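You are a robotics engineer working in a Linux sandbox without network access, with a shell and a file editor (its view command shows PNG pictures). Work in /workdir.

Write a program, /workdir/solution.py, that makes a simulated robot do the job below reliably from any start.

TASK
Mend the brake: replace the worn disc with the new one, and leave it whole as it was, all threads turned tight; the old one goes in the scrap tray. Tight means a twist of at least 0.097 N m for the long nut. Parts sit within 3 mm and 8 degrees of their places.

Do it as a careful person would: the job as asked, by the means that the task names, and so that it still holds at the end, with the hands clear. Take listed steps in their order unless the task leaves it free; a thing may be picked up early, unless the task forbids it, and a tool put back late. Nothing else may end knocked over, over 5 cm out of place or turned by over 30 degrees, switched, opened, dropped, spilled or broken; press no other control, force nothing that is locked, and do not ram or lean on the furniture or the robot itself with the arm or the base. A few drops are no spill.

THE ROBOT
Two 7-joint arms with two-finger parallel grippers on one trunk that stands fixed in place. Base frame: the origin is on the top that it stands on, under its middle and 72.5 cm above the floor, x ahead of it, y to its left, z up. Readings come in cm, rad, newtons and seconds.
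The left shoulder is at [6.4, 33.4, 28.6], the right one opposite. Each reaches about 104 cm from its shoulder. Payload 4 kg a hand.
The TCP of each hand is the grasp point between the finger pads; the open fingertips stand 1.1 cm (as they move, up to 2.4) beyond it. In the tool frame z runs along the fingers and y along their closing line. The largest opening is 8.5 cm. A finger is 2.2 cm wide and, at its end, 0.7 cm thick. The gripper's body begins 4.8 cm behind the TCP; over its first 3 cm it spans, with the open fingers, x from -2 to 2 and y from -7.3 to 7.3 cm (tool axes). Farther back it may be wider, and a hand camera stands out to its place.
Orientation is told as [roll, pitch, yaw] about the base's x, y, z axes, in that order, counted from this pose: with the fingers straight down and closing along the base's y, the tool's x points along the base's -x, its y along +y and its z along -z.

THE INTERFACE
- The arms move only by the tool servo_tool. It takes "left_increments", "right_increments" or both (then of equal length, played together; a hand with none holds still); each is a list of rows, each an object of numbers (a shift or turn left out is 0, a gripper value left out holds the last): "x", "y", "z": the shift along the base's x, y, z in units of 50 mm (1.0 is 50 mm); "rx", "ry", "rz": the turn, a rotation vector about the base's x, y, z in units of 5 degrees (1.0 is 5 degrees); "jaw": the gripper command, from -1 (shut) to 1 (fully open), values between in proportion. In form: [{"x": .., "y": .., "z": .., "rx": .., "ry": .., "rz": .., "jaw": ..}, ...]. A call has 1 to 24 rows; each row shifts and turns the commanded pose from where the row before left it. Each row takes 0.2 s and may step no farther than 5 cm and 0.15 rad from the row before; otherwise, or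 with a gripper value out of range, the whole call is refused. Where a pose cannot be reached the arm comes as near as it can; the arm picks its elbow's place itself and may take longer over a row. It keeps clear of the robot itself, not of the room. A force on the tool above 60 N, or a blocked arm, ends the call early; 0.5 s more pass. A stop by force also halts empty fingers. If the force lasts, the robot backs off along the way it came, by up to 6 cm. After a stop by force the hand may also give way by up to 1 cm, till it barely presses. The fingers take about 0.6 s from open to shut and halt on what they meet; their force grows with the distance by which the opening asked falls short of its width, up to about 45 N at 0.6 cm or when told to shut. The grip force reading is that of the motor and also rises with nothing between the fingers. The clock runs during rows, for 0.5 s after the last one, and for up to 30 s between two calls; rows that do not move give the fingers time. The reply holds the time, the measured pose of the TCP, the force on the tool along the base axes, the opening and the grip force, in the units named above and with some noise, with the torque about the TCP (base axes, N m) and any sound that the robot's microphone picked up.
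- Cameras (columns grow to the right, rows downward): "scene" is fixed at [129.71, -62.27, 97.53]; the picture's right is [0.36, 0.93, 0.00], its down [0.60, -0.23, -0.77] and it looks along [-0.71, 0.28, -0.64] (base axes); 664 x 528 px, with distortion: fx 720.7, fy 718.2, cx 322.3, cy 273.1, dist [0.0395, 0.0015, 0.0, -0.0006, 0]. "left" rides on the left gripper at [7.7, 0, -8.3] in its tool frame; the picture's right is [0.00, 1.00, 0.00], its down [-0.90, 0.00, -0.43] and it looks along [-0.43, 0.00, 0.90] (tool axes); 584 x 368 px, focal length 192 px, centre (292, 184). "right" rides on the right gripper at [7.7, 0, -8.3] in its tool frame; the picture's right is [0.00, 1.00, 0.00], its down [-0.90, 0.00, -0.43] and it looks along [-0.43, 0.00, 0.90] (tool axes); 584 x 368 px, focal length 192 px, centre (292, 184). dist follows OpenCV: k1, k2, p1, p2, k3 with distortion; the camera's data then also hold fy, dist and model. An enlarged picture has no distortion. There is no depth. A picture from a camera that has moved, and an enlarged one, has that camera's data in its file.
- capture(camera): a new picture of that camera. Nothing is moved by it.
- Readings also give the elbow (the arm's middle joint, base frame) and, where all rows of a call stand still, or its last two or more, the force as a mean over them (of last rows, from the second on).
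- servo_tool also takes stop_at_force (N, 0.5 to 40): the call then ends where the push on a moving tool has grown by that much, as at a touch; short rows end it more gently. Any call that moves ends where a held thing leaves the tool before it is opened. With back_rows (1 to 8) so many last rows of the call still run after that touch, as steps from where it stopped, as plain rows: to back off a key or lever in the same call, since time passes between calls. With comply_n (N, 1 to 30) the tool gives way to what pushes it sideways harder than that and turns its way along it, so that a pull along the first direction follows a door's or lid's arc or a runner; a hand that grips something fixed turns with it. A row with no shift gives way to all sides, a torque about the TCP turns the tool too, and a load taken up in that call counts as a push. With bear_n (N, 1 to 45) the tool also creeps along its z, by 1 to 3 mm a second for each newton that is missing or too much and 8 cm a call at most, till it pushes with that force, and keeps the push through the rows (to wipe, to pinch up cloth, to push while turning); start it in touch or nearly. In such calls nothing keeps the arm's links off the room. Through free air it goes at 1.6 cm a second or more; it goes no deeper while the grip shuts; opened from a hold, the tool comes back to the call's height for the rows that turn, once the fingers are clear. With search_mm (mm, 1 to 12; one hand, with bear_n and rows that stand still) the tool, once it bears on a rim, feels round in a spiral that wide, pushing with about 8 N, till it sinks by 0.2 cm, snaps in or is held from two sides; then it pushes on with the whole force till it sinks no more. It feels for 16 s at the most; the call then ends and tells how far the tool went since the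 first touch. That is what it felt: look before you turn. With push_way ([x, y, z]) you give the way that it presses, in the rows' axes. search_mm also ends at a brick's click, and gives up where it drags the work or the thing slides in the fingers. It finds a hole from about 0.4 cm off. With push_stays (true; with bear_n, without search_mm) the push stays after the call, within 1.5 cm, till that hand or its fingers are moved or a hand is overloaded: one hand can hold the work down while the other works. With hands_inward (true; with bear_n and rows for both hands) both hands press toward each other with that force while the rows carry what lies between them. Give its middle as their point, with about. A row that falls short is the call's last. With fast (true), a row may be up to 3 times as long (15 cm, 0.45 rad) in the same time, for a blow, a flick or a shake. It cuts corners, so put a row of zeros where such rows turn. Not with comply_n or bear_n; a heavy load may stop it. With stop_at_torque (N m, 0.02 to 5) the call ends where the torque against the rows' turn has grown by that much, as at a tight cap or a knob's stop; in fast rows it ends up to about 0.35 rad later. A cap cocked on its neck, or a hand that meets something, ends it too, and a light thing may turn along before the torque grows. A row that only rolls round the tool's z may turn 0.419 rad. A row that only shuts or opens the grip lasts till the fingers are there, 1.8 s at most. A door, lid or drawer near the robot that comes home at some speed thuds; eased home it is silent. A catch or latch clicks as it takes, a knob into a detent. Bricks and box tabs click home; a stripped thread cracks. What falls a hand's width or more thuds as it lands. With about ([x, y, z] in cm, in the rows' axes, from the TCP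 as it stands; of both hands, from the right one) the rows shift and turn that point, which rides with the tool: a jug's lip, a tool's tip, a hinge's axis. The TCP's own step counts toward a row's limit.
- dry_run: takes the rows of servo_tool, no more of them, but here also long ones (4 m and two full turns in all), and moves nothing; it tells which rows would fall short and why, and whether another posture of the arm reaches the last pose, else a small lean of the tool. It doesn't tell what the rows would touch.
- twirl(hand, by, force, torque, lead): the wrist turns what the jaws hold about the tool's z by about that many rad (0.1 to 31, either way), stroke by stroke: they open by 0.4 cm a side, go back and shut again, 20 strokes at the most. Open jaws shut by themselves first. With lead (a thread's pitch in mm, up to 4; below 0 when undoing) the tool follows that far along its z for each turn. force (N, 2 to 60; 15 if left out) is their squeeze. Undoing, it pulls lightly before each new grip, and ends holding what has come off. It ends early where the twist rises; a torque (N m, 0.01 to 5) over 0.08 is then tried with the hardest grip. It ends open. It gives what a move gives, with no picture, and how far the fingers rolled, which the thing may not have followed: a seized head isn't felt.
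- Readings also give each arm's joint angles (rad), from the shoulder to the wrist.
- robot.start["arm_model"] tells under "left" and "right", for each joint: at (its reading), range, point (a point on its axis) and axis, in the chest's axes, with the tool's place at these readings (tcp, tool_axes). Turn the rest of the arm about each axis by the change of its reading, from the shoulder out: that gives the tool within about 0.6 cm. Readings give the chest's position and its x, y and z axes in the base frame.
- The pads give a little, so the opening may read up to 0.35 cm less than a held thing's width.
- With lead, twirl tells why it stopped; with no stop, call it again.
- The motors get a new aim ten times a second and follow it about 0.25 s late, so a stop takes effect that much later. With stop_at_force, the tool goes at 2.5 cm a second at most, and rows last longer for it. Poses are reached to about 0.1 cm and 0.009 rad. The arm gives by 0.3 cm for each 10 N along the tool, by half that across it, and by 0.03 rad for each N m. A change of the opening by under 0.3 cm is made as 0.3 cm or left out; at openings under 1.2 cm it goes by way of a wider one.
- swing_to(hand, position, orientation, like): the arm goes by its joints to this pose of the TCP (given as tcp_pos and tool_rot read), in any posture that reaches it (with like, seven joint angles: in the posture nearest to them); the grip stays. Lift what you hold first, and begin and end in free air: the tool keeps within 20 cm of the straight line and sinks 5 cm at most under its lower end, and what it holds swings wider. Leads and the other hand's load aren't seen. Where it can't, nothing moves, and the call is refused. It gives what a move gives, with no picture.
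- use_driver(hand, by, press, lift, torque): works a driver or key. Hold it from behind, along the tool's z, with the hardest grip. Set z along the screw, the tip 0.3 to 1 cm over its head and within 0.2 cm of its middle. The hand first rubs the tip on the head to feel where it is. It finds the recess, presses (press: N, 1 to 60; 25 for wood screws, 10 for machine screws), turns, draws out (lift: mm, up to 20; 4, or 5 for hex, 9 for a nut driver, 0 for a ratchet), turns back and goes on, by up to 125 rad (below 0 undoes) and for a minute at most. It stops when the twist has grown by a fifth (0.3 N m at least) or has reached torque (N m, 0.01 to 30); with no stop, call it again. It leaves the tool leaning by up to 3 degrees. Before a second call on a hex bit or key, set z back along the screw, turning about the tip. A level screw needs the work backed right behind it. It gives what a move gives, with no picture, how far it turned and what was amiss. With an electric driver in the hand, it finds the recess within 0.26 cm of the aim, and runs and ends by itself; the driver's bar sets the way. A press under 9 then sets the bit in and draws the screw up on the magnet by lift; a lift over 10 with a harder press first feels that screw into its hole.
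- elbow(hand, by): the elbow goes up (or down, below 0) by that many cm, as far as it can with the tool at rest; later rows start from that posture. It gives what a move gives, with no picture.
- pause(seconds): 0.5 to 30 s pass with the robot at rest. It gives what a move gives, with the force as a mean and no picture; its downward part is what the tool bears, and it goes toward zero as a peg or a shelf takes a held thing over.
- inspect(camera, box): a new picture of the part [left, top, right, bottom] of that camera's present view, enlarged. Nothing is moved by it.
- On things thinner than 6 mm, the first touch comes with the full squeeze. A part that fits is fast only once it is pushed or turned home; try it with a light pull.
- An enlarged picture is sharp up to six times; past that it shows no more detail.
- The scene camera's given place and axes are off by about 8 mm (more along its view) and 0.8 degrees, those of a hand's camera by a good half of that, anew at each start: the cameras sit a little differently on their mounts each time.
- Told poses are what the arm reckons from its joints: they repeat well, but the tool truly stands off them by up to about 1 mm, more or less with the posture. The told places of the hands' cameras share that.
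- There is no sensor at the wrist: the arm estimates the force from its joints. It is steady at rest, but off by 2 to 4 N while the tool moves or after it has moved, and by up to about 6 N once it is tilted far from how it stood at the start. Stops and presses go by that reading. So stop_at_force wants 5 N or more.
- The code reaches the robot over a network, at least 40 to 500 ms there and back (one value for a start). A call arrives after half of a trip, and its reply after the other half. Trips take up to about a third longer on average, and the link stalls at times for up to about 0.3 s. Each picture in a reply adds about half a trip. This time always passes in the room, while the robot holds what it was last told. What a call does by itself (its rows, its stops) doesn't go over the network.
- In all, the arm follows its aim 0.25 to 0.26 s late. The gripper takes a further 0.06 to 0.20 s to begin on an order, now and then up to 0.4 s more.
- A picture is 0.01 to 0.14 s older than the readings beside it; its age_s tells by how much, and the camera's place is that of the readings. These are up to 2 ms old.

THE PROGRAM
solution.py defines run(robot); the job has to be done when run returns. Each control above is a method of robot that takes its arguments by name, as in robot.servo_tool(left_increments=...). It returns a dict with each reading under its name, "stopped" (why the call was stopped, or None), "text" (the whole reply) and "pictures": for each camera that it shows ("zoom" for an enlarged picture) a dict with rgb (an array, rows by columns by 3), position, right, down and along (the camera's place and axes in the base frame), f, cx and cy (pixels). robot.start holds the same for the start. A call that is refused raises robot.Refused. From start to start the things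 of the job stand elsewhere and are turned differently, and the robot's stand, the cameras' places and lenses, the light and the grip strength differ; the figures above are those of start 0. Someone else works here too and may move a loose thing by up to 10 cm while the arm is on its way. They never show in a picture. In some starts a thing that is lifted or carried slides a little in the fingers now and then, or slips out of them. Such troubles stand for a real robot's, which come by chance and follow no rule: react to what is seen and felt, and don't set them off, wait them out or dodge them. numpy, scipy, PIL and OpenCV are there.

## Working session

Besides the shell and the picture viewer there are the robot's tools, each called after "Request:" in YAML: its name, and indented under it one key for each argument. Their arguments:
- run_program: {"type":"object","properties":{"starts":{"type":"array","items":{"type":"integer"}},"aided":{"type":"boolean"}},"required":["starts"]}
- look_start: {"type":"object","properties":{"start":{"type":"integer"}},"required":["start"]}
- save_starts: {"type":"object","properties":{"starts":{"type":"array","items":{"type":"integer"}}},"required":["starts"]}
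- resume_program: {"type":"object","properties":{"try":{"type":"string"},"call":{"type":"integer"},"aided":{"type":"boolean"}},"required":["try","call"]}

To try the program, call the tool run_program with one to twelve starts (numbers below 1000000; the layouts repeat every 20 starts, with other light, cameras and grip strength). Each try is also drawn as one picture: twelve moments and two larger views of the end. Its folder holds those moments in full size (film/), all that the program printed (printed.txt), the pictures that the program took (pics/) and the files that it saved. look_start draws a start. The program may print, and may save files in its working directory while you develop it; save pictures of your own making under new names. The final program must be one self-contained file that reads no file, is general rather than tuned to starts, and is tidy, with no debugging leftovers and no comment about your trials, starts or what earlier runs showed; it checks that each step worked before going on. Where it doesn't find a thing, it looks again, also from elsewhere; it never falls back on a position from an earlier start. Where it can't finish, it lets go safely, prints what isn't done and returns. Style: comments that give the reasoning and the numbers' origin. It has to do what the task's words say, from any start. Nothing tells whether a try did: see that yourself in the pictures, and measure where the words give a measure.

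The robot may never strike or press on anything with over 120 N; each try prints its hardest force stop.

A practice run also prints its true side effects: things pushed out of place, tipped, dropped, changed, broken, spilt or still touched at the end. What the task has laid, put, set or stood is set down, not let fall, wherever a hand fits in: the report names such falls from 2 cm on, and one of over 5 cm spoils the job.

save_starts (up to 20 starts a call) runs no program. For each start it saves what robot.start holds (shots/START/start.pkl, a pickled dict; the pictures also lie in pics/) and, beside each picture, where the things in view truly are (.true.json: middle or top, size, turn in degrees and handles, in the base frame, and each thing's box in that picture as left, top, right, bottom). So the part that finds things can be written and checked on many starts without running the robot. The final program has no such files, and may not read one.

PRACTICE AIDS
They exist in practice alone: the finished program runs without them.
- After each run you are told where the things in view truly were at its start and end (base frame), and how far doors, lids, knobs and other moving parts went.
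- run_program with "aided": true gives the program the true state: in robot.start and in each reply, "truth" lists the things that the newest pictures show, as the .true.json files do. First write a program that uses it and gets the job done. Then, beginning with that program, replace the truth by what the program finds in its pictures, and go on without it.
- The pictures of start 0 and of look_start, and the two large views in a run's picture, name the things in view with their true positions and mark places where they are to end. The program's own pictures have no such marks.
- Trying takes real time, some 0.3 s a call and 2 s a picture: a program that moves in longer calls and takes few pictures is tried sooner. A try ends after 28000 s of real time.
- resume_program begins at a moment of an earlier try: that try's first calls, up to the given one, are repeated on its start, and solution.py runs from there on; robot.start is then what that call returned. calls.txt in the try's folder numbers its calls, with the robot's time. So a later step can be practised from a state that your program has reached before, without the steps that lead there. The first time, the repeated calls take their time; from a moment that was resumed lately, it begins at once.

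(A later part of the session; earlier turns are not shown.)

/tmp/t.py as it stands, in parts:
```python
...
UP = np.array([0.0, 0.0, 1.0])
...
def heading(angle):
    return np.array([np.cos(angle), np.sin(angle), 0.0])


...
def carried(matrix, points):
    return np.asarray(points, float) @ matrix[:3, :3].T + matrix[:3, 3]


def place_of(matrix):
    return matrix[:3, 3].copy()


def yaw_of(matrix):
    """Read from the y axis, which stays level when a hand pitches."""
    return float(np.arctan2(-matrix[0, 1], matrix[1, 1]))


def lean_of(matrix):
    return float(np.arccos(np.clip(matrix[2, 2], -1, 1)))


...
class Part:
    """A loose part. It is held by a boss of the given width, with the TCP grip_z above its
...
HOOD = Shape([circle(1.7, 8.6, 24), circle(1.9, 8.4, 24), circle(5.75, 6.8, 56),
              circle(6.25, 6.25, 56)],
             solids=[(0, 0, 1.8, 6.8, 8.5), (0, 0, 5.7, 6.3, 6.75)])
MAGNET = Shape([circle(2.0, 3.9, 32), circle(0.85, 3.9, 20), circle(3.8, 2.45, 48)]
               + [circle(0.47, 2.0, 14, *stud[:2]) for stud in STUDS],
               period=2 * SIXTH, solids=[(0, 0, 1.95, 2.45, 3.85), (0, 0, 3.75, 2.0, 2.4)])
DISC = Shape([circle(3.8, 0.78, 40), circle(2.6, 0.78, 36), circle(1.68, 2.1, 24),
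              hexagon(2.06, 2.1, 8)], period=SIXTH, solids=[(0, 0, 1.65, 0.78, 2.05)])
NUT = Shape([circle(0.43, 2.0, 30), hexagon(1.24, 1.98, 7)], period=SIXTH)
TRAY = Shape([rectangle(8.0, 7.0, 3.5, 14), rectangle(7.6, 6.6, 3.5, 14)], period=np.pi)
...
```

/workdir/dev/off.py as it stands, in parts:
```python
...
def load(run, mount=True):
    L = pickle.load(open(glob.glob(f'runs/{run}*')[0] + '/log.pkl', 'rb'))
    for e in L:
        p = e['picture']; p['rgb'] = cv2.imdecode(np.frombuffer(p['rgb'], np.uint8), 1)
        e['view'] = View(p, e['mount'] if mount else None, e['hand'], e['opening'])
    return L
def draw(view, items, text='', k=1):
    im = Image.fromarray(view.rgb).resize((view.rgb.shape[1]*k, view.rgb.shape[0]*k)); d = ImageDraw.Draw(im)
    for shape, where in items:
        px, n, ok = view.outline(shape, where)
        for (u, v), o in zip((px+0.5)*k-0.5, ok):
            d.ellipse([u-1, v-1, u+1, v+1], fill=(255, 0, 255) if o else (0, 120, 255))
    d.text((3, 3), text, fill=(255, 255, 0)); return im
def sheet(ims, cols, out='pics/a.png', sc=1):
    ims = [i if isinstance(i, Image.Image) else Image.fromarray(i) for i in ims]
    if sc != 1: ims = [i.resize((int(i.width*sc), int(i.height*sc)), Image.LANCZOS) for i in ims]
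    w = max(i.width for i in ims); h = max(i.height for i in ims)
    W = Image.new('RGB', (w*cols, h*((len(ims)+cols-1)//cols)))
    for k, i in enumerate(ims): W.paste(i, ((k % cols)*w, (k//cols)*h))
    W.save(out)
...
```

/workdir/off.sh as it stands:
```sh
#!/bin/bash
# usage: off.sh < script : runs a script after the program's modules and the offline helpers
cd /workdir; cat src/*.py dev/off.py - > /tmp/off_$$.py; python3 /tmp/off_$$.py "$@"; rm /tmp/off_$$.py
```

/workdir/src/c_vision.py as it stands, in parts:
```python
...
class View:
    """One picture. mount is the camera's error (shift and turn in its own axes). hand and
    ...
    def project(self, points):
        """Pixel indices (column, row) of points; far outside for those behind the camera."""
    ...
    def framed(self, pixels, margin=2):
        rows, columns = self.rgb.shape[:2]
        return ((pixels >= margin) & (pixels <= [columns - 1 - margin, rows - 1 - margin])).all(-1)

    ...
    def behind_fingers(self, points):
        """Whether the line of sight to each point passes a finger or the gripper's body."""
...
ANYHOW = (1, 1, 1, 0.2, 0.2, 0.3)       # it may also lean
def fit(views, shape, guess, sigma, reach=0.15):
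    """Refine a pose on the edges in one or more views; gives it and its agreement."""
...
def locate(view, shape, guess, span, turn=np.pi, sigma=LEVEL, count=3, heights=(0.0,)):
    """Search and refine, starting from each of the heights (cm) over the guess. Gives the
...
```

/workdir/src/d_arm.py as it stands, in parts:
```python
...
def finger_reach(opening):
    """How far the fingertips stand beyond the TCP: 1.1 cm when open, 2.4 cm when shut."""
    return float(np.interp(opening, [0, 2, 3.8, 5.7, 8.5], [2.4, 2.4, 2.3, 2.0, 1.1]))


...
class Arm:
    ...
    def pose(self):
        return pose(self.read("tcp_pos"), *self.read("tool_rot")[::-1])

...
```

Request:
run_program:
  starts: [10,11,12,13,14,15,16,17,18,19]
  aided: true

```text
start 10: the program ran to its end; ended at 33 s after 13 calls; force stops 0; side effects: none; picture: runs/014_start10/film.png
truly, at the start (base frame, cm): new disc middle [35.1, -12.0, 1.1], turned 48.0 degrees; brake hood middle [55.0, -18.0, 14.0], turned 0.0 degrees; scrap tray top [83.8, -12.1, 0.4], turned 1.0 degrees; leaflet middle [36.4, 9.7, 13.3], turned 5.0 degrees
truly, at the end (base frame, cm): new disc middle [35.1, -12.0, 1.1], turned 48.0 degrees; brake hood middle [55.0, -18.0, 14.0], turned 0.0 degrees; scrap tray top [83.8, -12.1, 0.4], turned 1.0 degrees; leaflet middle [36.4, 9.7, 13.3], turned 5.0 degrees
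[0.89 0.88 0.92 0.88] [-0.007  0.308  0.384  0.003  0.002 -0.003] [ 55.098 -17.987   9.7  ] 0.85625

start 11: the program ran to its end; ended at 36 s after 14 calls; force stops 0; side effects: none; picture: runs/014_start11/film.png
truly, at the start (base frame, cm): new disc middle [23.2, -34.0, 1.1], turned -131.0 degrees; brake hood middle [13.0, -15.0, 14.0], turned 90.0 degrees; scrap tray top [16.6, 12.6, 0.4], turned 96.0 degrees
truly, at the end (base frame, cm): new disc middle [23.2, -34.0, 1.1], turned -131.0 degrees; brake hood middle [13.0, -15.0, 14.0], turned 90.0 degrees; scrap tray top [16.6, 12.6, 0.4], turned 96.0 degrees
[0.86 0.82 0.89 0.84] [ 0.153  0.201  0.137 -0.006 -0.004 -0.001] [ 12.896 -14.942   9.7  ] 0.8125

start 12: the program ran to its end; ended at 41 s after 14 calls; force stops 0; side effects: none; picture: runs/014_start12/film.png
truly, at the start (base frame, cm): new disc middle [24.1, -27.0, 1.1], turned -45.0 degrees; brake hood middle [45.0, -18.0, 14.0], turned 0.0 degrees; scrap tray top [74.5, -12.0, 0.4], turned -7.0 degrees; leaflet middle [33.7, 13.0, 13.3], turned -16.0 degrees; scrap tray middle [74.5, -12.0, 1.8], turned -7.0 degrees
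truly, at the end (base frame, cm): new disc middle [24.1, -27.0, 1.1], turned -45.0 degrees; brake hood middle [45.0, -18.0, 14.0], turned 0.0 degrees; scrap tray top [74.5, -12.0, 0.4], turned -7.0 degrees; leaflet middle [33.7, 13.0, 13.3], turned -16.0 degrees
[0.92 0.89 0.92 0.84] [ 0.329  0.115  0.862  0.002 -0.011 -0.001] [ 45.009 -18.011   9.7  ] 0.85625

start 13: the program ran to its end; ended at 35 s after 14 calls; force stops 0; side effects: none; picture: runs/014_start13/film.png
truly, at the start (base frame, cm): new disc middle [30.6, -28.1, 1.1], turned -124.0 degrees; brake hood middle [55.0, -18.0, 14.0], turned 0.0 degrees; scrap tray top [79.1, -23.8, 0.4], turned 7.0 degrees; leaflet middle [47.9, 15.7, 13.3], turned -16.0 degrees
truly, at the end (base frame, cm): new disc middle [30.6, -28.1, 1.1], turned -124.0 degrees; brake hood middle [55.0, -18.0, 14.0], turned 0.0 degrees; scrap tray top [79.1, -23.8, 0.4], turned 7.0 degrees; leaflet middle [47.9, 15.7, 13.3], turned -16.0 degrees; scrap tray middle [79.1, -23.8, 1.8], turned 7.0 degrees
[0.94 0.91 0.94 0.9 ] [-0.126  0.044 -0.197  0.002  0.002 -0.009] [ 55.023 -18.016   9.7  ] 0.875

start 14: the program ran to its end; ended at 34 s after 14 calls; force stops 0; side effects: none; picture: runs/014_start14/film.png
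truly, at the start (base frame, cm): new disc middle [20.1, -22.4, 1.1], turned 164.0 degrees; brake hood middle [45.0, -18.0, 14.0], turned 0.0 degrees; scrap tray top [65.4, -25.8, 0.4], turned -18.0 degrees; leaflet middle [29.7, 4.6, 13.3], turned -4.0 degrees
truly, at the end (base frame, cm): new disc middle [20.1, -22.4, 1.1], turned 164.0 degrees; brake hood middle [45.0, -18.0, 14.0], turned 0.0 degrees; scrap tray top [65.4, -25.8, 0.4], turned -18.0 degrees; leaflet middle [29.7, 4.6, 13.3], turned -4.0 degrees; scrap tray middle [65.4, -25.8, 1.8], turned -18.0 degrees
[0.89 0.86 0.9  0.84] [-0.292  0.037 -0.036  0.005  0.006  0.002] [ 45.086 -17.985   9.7  ] 0.83125

start 15: the program ran to its end; ended at 39 s after 15 calls; force stops 0; side effects: none; picture: runs/014_start15/film.png
truly, at the start (base frame, cm): new disc middle [25.9, -40.4, 1.1], turned -98.0 degrees; brake hood middle [18.0, -15.0, 14.0], turned 90.0 degrees; scrap tray top [19.3, 16.4, 0.4], turned 113.0 degrees
truly, at the end (base frame, cm): new disc middle [25.9, -40.4, 1.1], turned -98.0 degrees; brake hood middle [18.0, -15.0, 14.0], turned 90.0 degrees; scrap tray top [19.3, 16.4, 0.4], turned 113.0 degrees; leaflet middle [-14.0, -27.9, 13.3], turned 99.0 degrees
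[0.82 0.79 0.91 0.79] [ 0.218  0.378  0.111 -0.001 -0.004  0.003] [ 17.951 -14.97    9.7  ] 0.775

start 16: the program ran to its end; ended at 35 s after 15 calls; force stops 0; side effects: none; picture: runs/014_start16/film.png
truly, at the start (base frame, cm): new disc middle [37.9, -24.7, 1.1], turned 171.0 degrees; brake hood middle [55.0, -18.0, 14.0], turned 0.0 degrees; scrap tray top [77.0, -20.9, 0.4], turned 9.0 degrees; leaflet middle [55.0, 10.0, 13.3], turned 19.0 degrees; scrap tray middle [77.0, -20.9, 1.8], turned 9.0 degrees
truly, at the end (base frame, cm): new disc middle [37.9, -24.7, 1.1], turned 171.0 degrees; brake hood middle [55.0, -18.0, 14.0], turned 0.0 degrees; scrap tray top [77.0, -20.9, 0.4], turned 9.0 degrees; leaflet middle [55.0, 10.0, 13.3], turned 19.0 degrees; scrap tray middle [77.0, -20.9, 1.8], turned 9.0 degrees
[0.88 0.89 0.96 0.92] [-0.233  0.611  1.141 -0.001 -0.003  0.   ] [ 55.071 -18.009   9.7  ] 0.85625

start 17: the program ran to its end; ended at 34 s after 15 calls; force stops 0; side effects: none; picture: runs/014_start17/film.png
truly, at the start (base frame, cm): new disc middle [27.0, -11.0, 1.1], turned 166.0 degrees; brake hood middle [18.0, 5.0, 14.0], turned 90.0 degrees; scrap tray top [22.0, 24.3, 0.4], turned 91.0 degrees; scrap tray middle [22.0, 24.3, 1.8], turned 91.0 degrees
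truly, at the end (base frame, cm): new disc middle [27.0, -11.0, 1.1], turned 166.0 degrees; brake hood middle [18.0, 5.0, 14.0], turned 90.0 degrees; scrap tray top [22.0, 24.3, 0.4], turned 91.0 degrees; scrap tray middle [22.0, 24.3, 1.8], turned 91.0 degrees
[0.87 0.83 0.91 0.84] [-0.178  0.141 -0.279 -0.003  0.003 -0.   ] [18.06   5.018  9.7  ] 0.8375

start 18: the program ran to its end; ended at 33 s after 14 calls; force stops 0; side effects: none; picture: runs/014_start18/film.png
truly, at the start (base frame, cm): new disc middle [34.7, -20.5, 1.1], turned 36.0 degrees; brake hood middle [55.0, -18.0, 14.0], turned 0.0 degrees; scrap tray top [84.7, -15.7, 0.4], turned 36.0 degrees; leaflet middle [48.2, 7.2, 13.3], turned 8.0 degrees
truly, at the end (base frame, cm): new disc middle [34.7, -20.5, 1.1], turned 36.0 degrees; brake hood middle [55.0, -18.0, 14.0], turned 0.0 degrees; scrap tray top [84.7, -15.7, 0.4], turned 36.0 degrees; leaflet middle [48.2, 7.2, 13.3], turned 8.0 degrees
[0.91 0.89 0.93 0.86] [-0.101  0.161  0.577  0.001 -0.003 -0.006] [ 54.928 -18.058   9.7  ] 0.875

start 19: the program ran to its end; ended at 34 s after 14 calls; force stops 0; side effects: none; picture: runs/014_start19/film.png
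truly, at the start (base frame, cm): new disc middle [22.9, -21.8, 1.1], turned 56.0 degrees; brake hood middle [45.0, -18.0, 14.0], turned 0.0 degrees; scrap tray top [77.0, -11.6, 0.4], turned -5.0 degrees; leaflet middle [35.3, 7.6, 13.3], turned 19.0 degrees
truly, at the end (base frame, cm): new disc middle [22.9, -21.8, 1.1], turned 56.0 degrees; brake hood middle [45.0, -18.0, 14.0], turned 0.0 degrees; scrap tray top [77.0, -11.6, 0.4], turned -5.0 degrees; leaflet middle [35.3, 7.6, 13.3], turned 19.0 degrees
[0.92 0.89 0.9  0.87] [-0.278 -0.028  0.631 -0.008  0.003 -0.001] [ 45.025 -18.12    9.7  ] 0.89375
```

```bash
cd /workdir && cat >> dev/off.py <<'E'
def stage1(s):
    L = load(f'01[34]_start{s}/'[:-1] + '/'[:0]) if False else None
    d = [g for g in glob.glob('runs/01[34]_start*') if g.endswith(f'_start{s}')][0]
    L = pickle.load(open(d + '/log.pkl', 'rb')); m = L[-1]['mount']
    for e in L:
        p = e['picture']; p['rgb'] = cv2.imdecode(np.frombuffer(p['rgb'], np.uint8), 1)
        e['view'] = View(p, m, e['hand'], e['opening'])
    T = {}
    for c in ('scene', 'left', 'right'):
        for t in json.load(open(f'shots/{s}/pics/000_{c}.true.json'))['things']: T.setdefault(t['name'], t)
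    h = T['brake hood']
    return L, pose([*h['centre'][:2], 0], np.radians(h['yaw'])), T
E
./off.sh <<'E'
ims=[]
for s in (0,5,7,11,15,17):
    L,M,T=stage1(s)
    u,v=np.meshgrid(np.arange(-50,50,0.25),np.arange(35,-35,-0.25))
    P=carried(M,np.dstack([u,v,0*u]))
    for k in (1,5):
        V=L[k]['view']; px=V.project(P).astype(np.float32)
        im=cv2.remap(V.rgb,px[...,0],px[...,1],cv2.INTER_LINEAR)
        im[V.behind_fingers(P)]//=3
        ims.append(im)
sheet(ims,4)
E
```

```text
(no output)
```

View /workdir/pics/a.png

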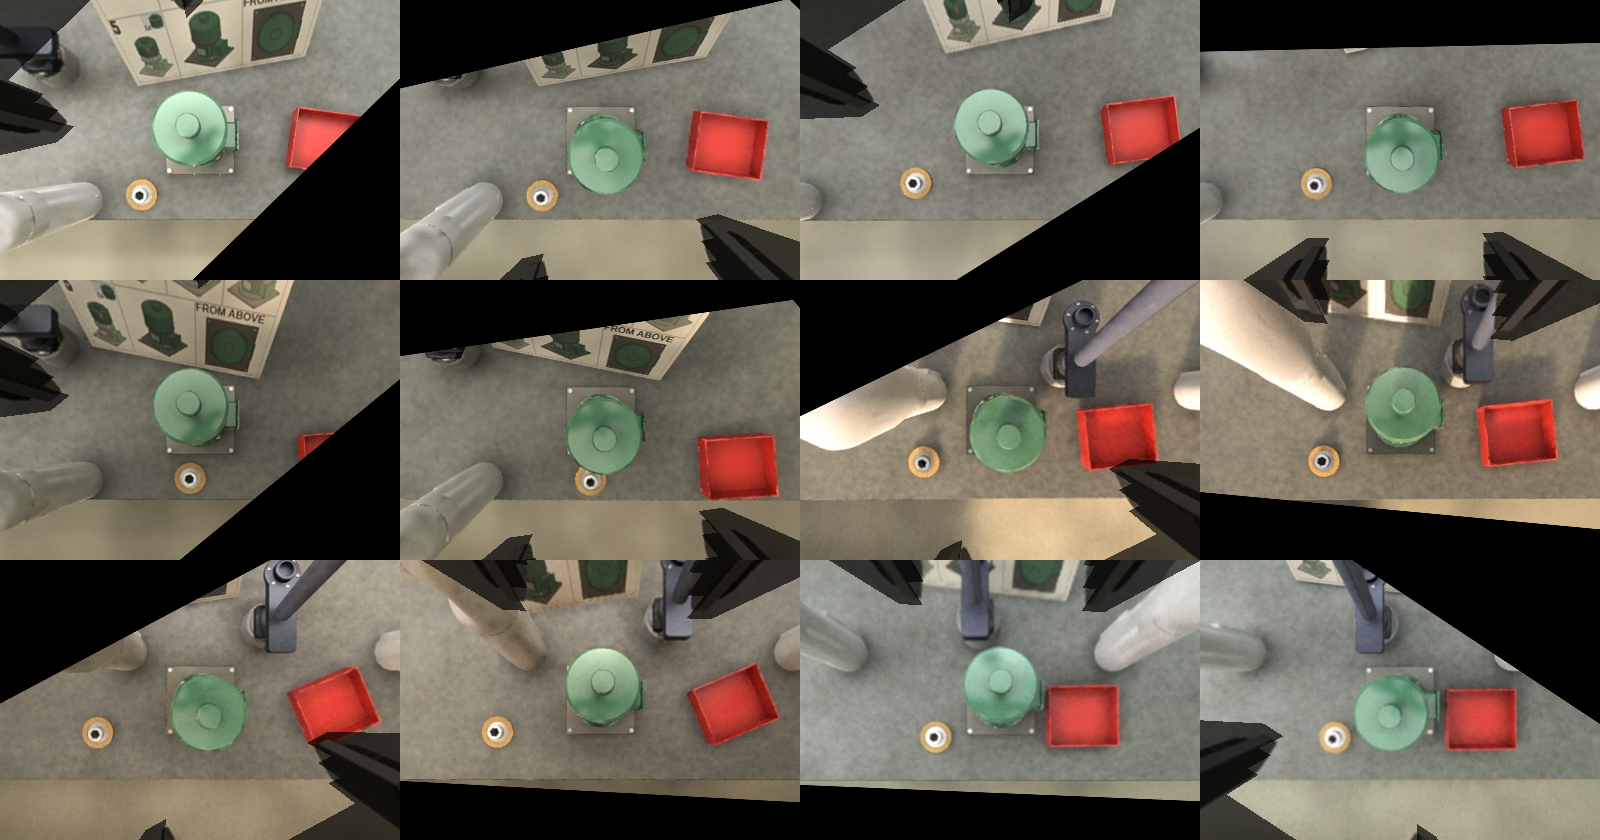

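```bash
cd /workdir && cat > src/e_bench.py <<'E'
# ---------------------------------------------------------------- the bench

CELL = 0.25             # cm; about one pixel of a hand camera 46 cm above the bench
MAP_HALF = 60.0
MOTOR_REACH = 12.5      # the corners of the motor's plate
TALL = 28.0             # the height taken for what isn't known; the leaflet's is 26.5 cm


def hand_spheres(opening):
    """The hand and wrist as spheres (x, y, z, radius) in the hand's frame."""
    half, tip = opening / 2, -finger_reach(opening)
    side = [(0.6, half + 0.3, tip + 0.5, 0.5), (-0.6, half + 0.3, tip + 0.5, 0.5),
            (0, half + 0.3, tip + 2.0, 1.1), (0, half + 0.7, tip + 3.8, 1.3),
            (0, half + 1.8, 3.8, 1.7), (0, 5.0, 6.5, 2.1), (-5.5, 2.2, 16.5, 3.0)]
    middle = [(0, 0, 8.5, 3.8), (0, 0, 13, 5.5), (0, 0, 19, 4.8), (0, 0, 25, 4.8),
              (0, 0, 31, 5.5), (-7.9, 0, 8.5, 2.6)]
    return np.array(side + [(x, -y, z, r) for x, y, z, r in side] + middle)


class Bench:
    """The bench round the motor: where its top is bare, and what stands on it."""

    def __init__(self, motor, views, shoulders, things):
        self.motor, self.things = motor, things
        line = np.arange(-MAP_HALF, MAP_HALF, CELL)
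        self.points = motor + np.dstack([*np.meshgrid(line, line, indexing="ij"), 0 * np.outer(line, line)])
        plans = [self.plan_view(view) for view in views]
        on_top = self.front_edge(plans)
        distance = np.linalg.norm(self.points - motor, axis=2)
        bare = np.any([self.bare(*plan, on_top, distance) for plan in plans], axis=0)
        bare |= distance < MOTOR_REACH + 1.5
        for thing in things:
            if thing.pose is not None:
                bare |= (np.linalg.norm((self.points - place_of(thing.pose))[..., :2], axis=2)
                         < thing.shape.radius + 0.7 * thing.shape.height + 1)
        # Specks and lines under 1.5 cm wide are stains and the edges of shadows.
        unknown = ndimage.binary_opening(~bare, np.ones((7, 7)), border_value=1) & on_top
        self.to_unknown = ndimage.distance_transform_edt(~unknown) * CELL
        self.to_edge = ndimage.distance_transform_edt(on_top) * CELL

    def cell(self, points):
        index = np.rint((np.asarray(points)[..., :2] - self.motor[:2] + MAP_HALF) / CELL)
        return tuple(np.moveaxis(np.clip(index, 0, len(self.points) - 1).astype(int), -1, 0))

    def plan_view(self, view):
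        """A picture laid out on the bench's plane: its colour slopes, and what it covers."""
        pixels = view.project(self.points).astype(np.float32)
        image = cv2.remap(view.rgb.astype(np.float32), pixels[..., 0], pixels[..., 1],
                          cv2.INTER_LINEAR, borderMode=cv2.BORDER_REPLICATE)
        logs = cv2.GaussianBlur(np.log(image + 20), (0, 0), 1.0)
        # The top is mottled in brightness but not in hue, so hue weighs three times as much.
        grey = logs.mean(2, keepdims=True)
        slopes = np.stack(np.gradient(grey + 3 * (logs - grey), axis=(0, 1)), axis=-1)
        return slopes, view.framed(pixels) & ~view.behind_fingers(self.points)

    def front_edge(self, plans):
        """The cells on the bench's side of its front edge. That is the one straight line
        near the motor that runs through the whole picture; the leaflet's foot is short."""
        distances, along = np.arange(MOTOR_REACH, 40, CELL), np.arange(-45.0, 45, 2)
        grains = [np.median(np.linalg.norm(slopes, axis=(2, 3))[seen]) for slopes, seen in plans]
        best = (0.5, None, None)
        for angle in np.radians(np.arange(360)):
            out = heading(angle)
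            cells = self.cell(self.motor + distances[:, None, None] * out
                              + along[:, None] * np.cross(UP, out))
            hits = looks = 0
            for (slopes, seen), grain in zip(plans, grains):
                strength = np.linalg.norm(slopes[cells] @ out[:2], axis=-1) / grain
                hits += (seen[cells] * strength ** 2 / (strength ** 2 + 4)).sum(1)
                looks += seen[cells].sum(1)
            score = hits / np.maximum(looks, len(along))
            if score.max() > best[0]:
                best = (score.max(), out, distances[score.argmax()])
        self.best = best
        if best[1] is None:
            return np.ones(self.points.shape[:2], bool)
        return (self.points - self.motor) @ best[1] < best[2]

    @staticmethod
    def bare(slopes, seen, on_top, distance):
        """The plain areas of one view that reach up to the motor's plate."""
        strength = np.linalg.norm(slopes, axis=(2, 3))
        plain = seen & on_top & (strength < 3.2 * np.median(strength[seen & on_top]))
        plain = ndimage.binary_opening(plain, np.ones((5, 5)))
        labels, _ = ndimage.label(plain)
        ring = labels[(distance > MOTOR_REACH + 1) & (distance < MOTOR_REACH + 4)]
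        return plain & (np.bincount(ring, minlength=labels.max() + 1) > 0.05 * len(ring))[labels]
E
cat >> dev/off.py <<'E'
def true_pose(t, z=0):
    return pose([*t.get('centre', t.get('top'))[:2], z], np.radians(t['yaw']))
E
./off.sh <<'E'
ims=[]
for s in range(20):
    L,M,T=stage1(s)
    d=Part('d',DISC,3.4,3.3); d.pose=true_pose(T['new disc']); tr=Part('t',TRAY,0,0); tr.pose=true_pose(T['scrap tray'])
    t=time.process_time()
    B=Bench(place_of(M),[L[1]['view'],L[5]['view']],None,[d,tr])
    print(s,B.best,'%.1f'%(time.process_time()-t))
    V=L[1]['view']; px=V.project(B.points).astype(np.float32); im=cv2.remap(V.rgb,px[...,0],px[...,1],cv2.INTER_LINEAR)
    V2=L[5]['view']; px2=V2.project(B.points).astype(np.float32); im2=cv2.remap(V2.rgb,px2[...,0],px2[...,1],cv2.INTER_LINEAR)
    bad=~V.framed(px)|V.behind_fingers(B.points); im[bad]=im2[bad]
    im=im.astype(float); u=B.to_unknown==0; im[u]=im[u]*0.6+[100,0,100]; u=B.to_edge==0; im[u]=im[u]*0.6+[0,0,100]
    im=im.clip(0,255).astype(np.uint8)
    im=np.rot90(im) if s not in (11,15,17) else im
    ims.append(im[100:350].copy())
sheet(ims,4)
E
```

```text
0 (np.float64(0.7157094277037197), array([-0., -1.,  0.]), np.float64(19.75)) 0.6
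1 (np.float64(0.8785402755443109), array([-0., -1.,  0.]), np.float64(20.0)) 0.5
2 (np.float64(0.8567765005484814), array([-0., -1.,  0.]), np.float64(20.0)) 0.5
3 (np.float64(0.7941132171504545), array([-0., -1.,  0.]), np.float64(20.0)) 0.5
4 (np.float64(0.853612799795734), array([-0., -1.,  0.]), np.float64(20.0)) 0.5
5 (np.float64(0.8609231870261534), array([-0., -1.,  0.]), np.float64(20.0)) 0.5
6 (np.float64(0.6854277842033825), array([-0., -1.,  0.]), np.float64(19.75)) 0.5
7 (np.float64(0.7501936864307478), array([-0., -1.,  0.]), np.float64(20.0)) 0.5
8 (np.float64(0.8322972957373242), array([-0., -1.,  0.]), np.float64(20.0)) 0.5
9 (np.float64(0.8244698646250805), array([-0., -1.,  0.]), np.float64(19.75)) 0.5
10 (np.float64(0.8863380015462177), array([-0., -1.,  0.]), np.float64(20.0)) 0.5
11 (np.float64(0.8400480524680877), array([1., 0., 0.]), np.float64(19.75)) 0.5
12 (np.float64(0.8371035054327676), array([-0., -1.,  0.]), np.float64(20.0)) 0.5
13 (np.float64(0.866995934860125), array([-0., -1.,  0.]), np.float64(20.0)) 0.5
14 (np.float64(0.7371063064703693), array([-0., -1.,  0.]), np.float64(19.75)) 0.5
15 (np.float64(0.8089044096312519), array([1., 0., 0.]), np.float64(19.75)) 0.5
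16 (np.float64(0.847289283549934), array([-0., -1.,  0.]), np.float64(20.0)) 0.5
17 (np.float64(0.7914553929326764), array([1., 0., 0.]), np.float64(20.0)) 0.5
18 (np.float64(0.8430697438647287), array([-0., -1.,  0.]), np.float64(20.0)) 0.5
19 (np.float64(0.7748767255592477), array([-0., -1.,  0.]), np.float64(20.0)) 0.5
```

View /workdir/pics/a.png

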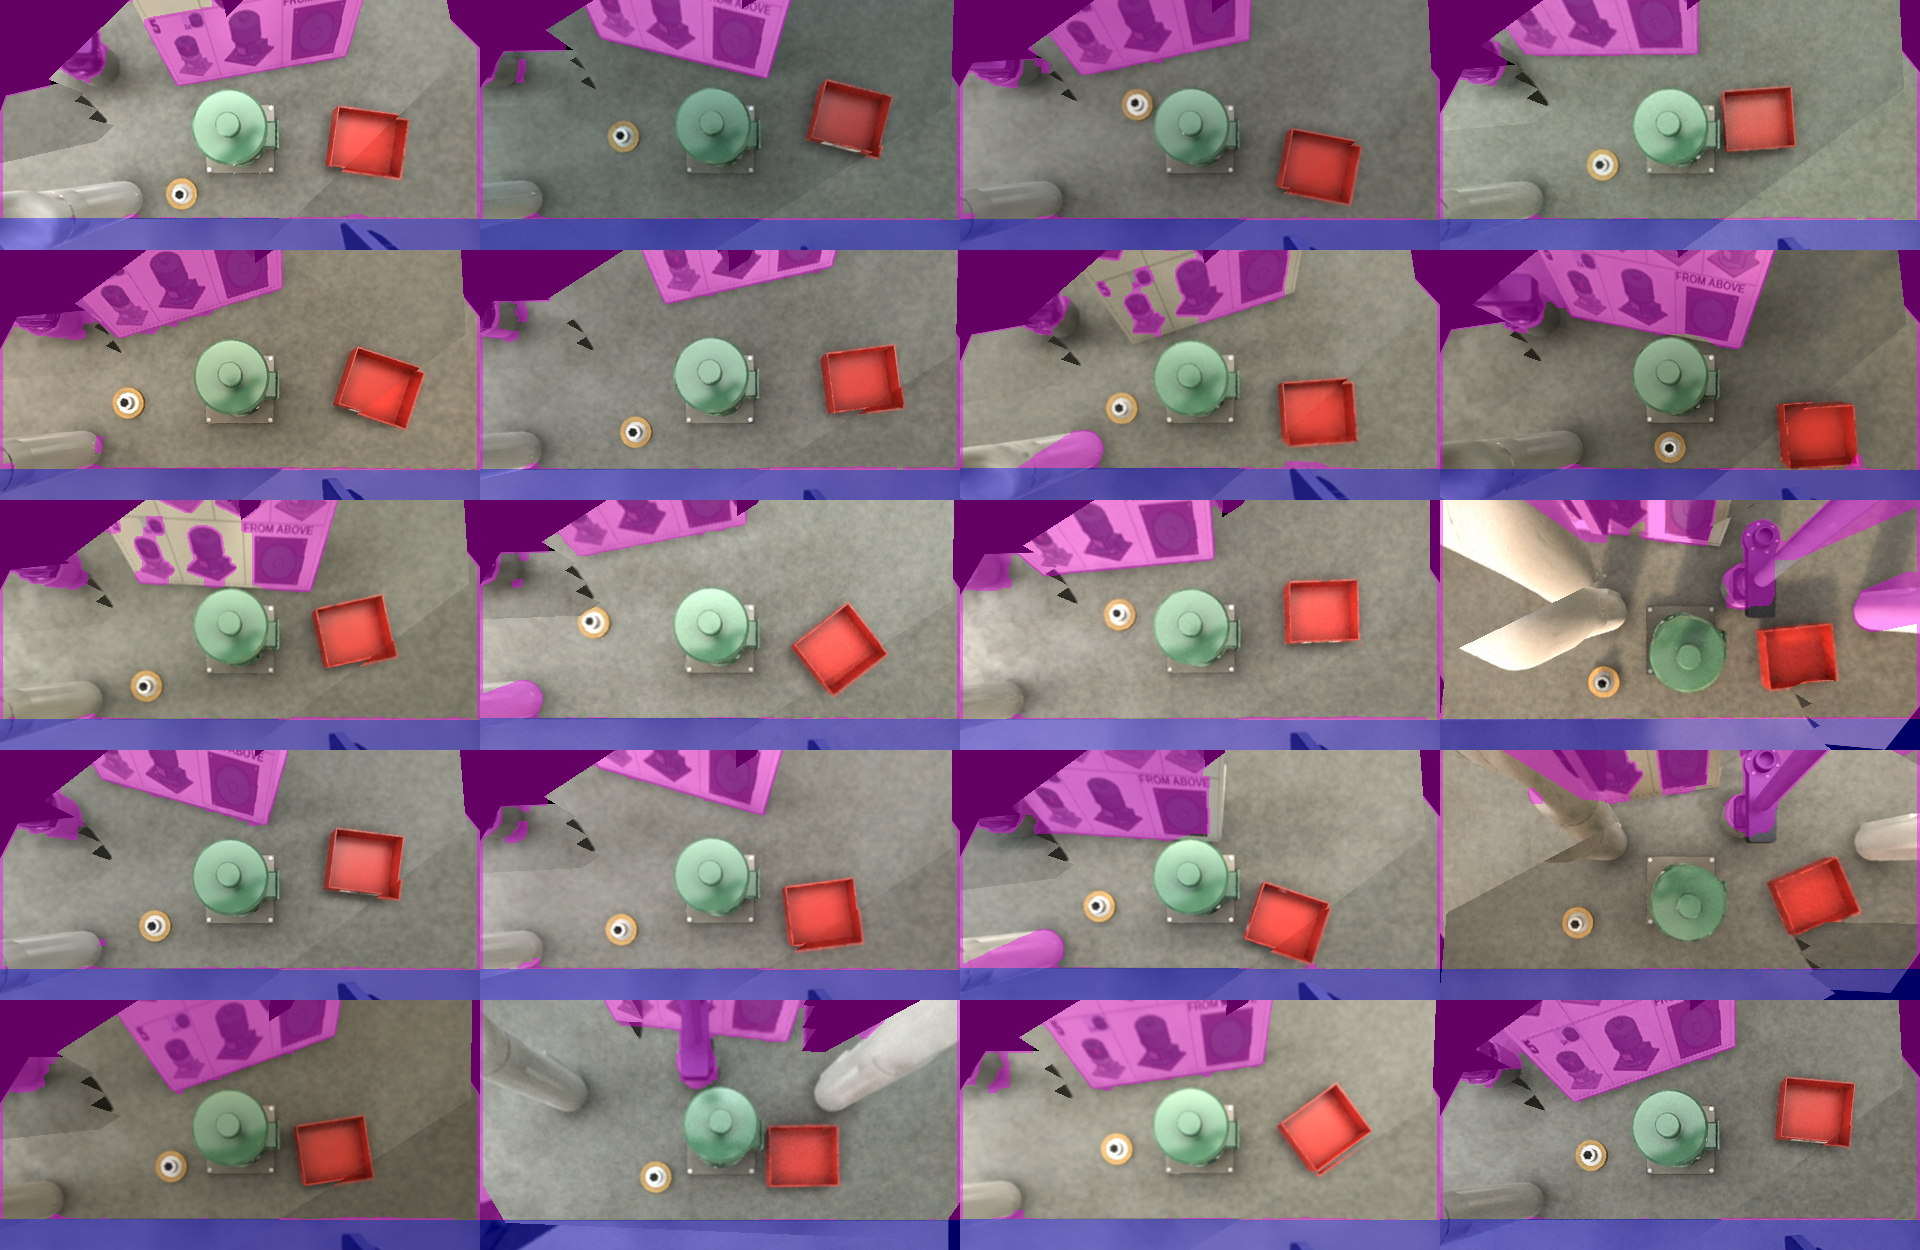

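```bash
cd /workdir && ./off.sh <<'E'
D=pickle.load(open('runs/011_start8/dims.pkl','rb'))
m=np.array([-0.14,-0.011,-1.08,0.001,0.002,-0.007])
ims=[];seen={}
for name,P,pic,tcp,R in D:
    seen[name]=seen.get(name,0)+1
    sh={'worn':DISC,'new':DISC,'hood':HOOD,'nut':NUT,'magnet':MAGNET}[name.split()[0].rstrip('012')]
    hand=pose(tcp); hand[:3,:3]=R.as_matrix() if hasattr(R,'as_matrix') else R
    v=View(pic,m,hand,8.5)
    z=10.5 if name.startswith('worn') else 0
    t=time.process_time()
    w,s=locate(v,sh,pose([P[0],P[1],z]),1.5)
    w2,s2=fit([v],sh,w,ANYHOW)
    print(name,np.round(P,2),place_of(w),'%.1f %.2f'%(np.degrees(yaw_of(w)),s),'|',place_of(w2),'%.1f %.2f  %.2fs'%(np.degrees(lean_of(w2)),s2,time.process_time()-t))
    if seen[name]<=2 and not name.startswith('hood'): ims.append(draw(v,[(sh,w)],name))
sheet(ims[:9],3)
E
```

```text
worn [ 45.  -18.   12.5] [ 45.047 -18.062  10.5  ] 1.6 0.78 | [ 45.002 -18.063  10.389] 0.2 0.89  1.05s
worn [ 45.  -18.   12.5] [ 45.021 -18.044  10.5  ] 1.0 0.93 | [ 45.014 -18.049  10.406] 0.1 0.95  0.98s
worn [ 45.  -18.   12.5] [ 45.045 -18.032  10.5  ] 2.2 0.78 | [ 45.044 -17.995  10.409] 0.1 0.87  1.01s
worn [ 45.  -18.   12.5] [ 45.004 -18.052  10.5  ] 2.3 0.86 | [ 45.007 -18.05   10.373] 0.3 0.96  1.05s
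worn [ 45.  -18.   12.5] [ 45.039 -18.006  10.5  ] -2.8 0.74 | [ 45.045 -18.069  10.363] 0.3 0.87  1.04s
worn [ 45.  -18.   12.5] [ 45.036 -18.039  10.5  ] -2.8 0.89 | [ 45.04  -18.049  10.359] 0.3 0.93  1.04s
hood [ 60. -32.   7.] [ 60.079 -31.982   0.   ] -0.0 0.87 | [ 60.075 -31.981  -0.014] 0.0 0.88  0.08s
hood [ 60. -32.   7.] [ 60.072 -32.031   0.   ] -0.0 0.96 | [ 60.067 -32.034  -0.029] 0.0 0.96  0.08s
hood [ 60. -32.   7.] [ 60.044 -31.996   0.   ] -0.0 0.91 | [ 60.035 -32.008  -0.028] 0.2 0.91  0.08s
hood [ 60. -32.   7.] [ 60.041 -31.982   0.   ] -0.0 0.93 | [ 60.03  -31.973  -0.03 ] 0.1 0.93  0.08s
hood [ 60. -32.   7.] [ 60.088 -31.985   0.   ] -0.0 0.93 | [ 60.095 -32.003  -0.04 ] 0.1 0.94  0.08s
hood [ 60. -32.   7.] [ 60.081 -31.995   0.   ] -0.0 0.98 | [ 60.083 -31.986  -0.042] 0.1 0.98  0.08s
nut [ 41.2 -33.    1.5] [ 41.158 -33.033   0.   ] 0.2 0.99 | [ 41.156 -32.805  -0.386] 0.8 1.00  1.07s
nut [ 41.2 -33.    1.5] [ 41.197 -33.046   0.   ] -0.2 0.93 | [ 41.556 -33.174   0.305] 11.1 0.85  1.05s
nut [ 41.2 -33.    1.5] [ 41.237 -33.051   0.   ] -1.4 0.94 | [ 40.774 -32.771  -0.554] 7.2 0.99  1.00s
nut [ 41.2 -33.    1.5] [ 41.176 -33.084   0.   ] 0.0 0.89 | [ 41.424 -33.323   0.134] 10.2 0.90  1.03s
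magnet [ 29.  -14.    2.5] [ 29.069 -13.983   0.   ] -0.1 0.93 | [ 29.054 -13.989  -0.083] 0.3 0.96  1.99s
magnet [ 29.  -14.    2.5] [ 29.094 -13.998   0.   ] -0.0 0.92 | [ 29.059 -14.001  -0.101] 0.3 0.94  1.99s
magnet [ 29.  -14.    2.5] [ 29.023 -14.005   0.   ] -0.0 0.90 | [ 29.021 -13.978  -0.132] 0.4 0.96  2.11s
magnet [ 29.  -14.    2.5] [ 29.025 -14.003   0.   ] -0.0 0.91 | [ 29.018 -13.953  -0.137] 0.4 0.99  1.97s
new [ 22.  -29.5   1.5] [ 22.031 -29.534   0.   ] 12.5 0.93 | [ 21.979 -29.539  -0.087] 0.1 0.93  1.90s
new [ 22.  -29.5   1.5] [ 22.007 -29.54    0.   ] 12.9 0.89 | [ 21.976 -29.524  -0.071] 0.2 0.93  1.96s
```

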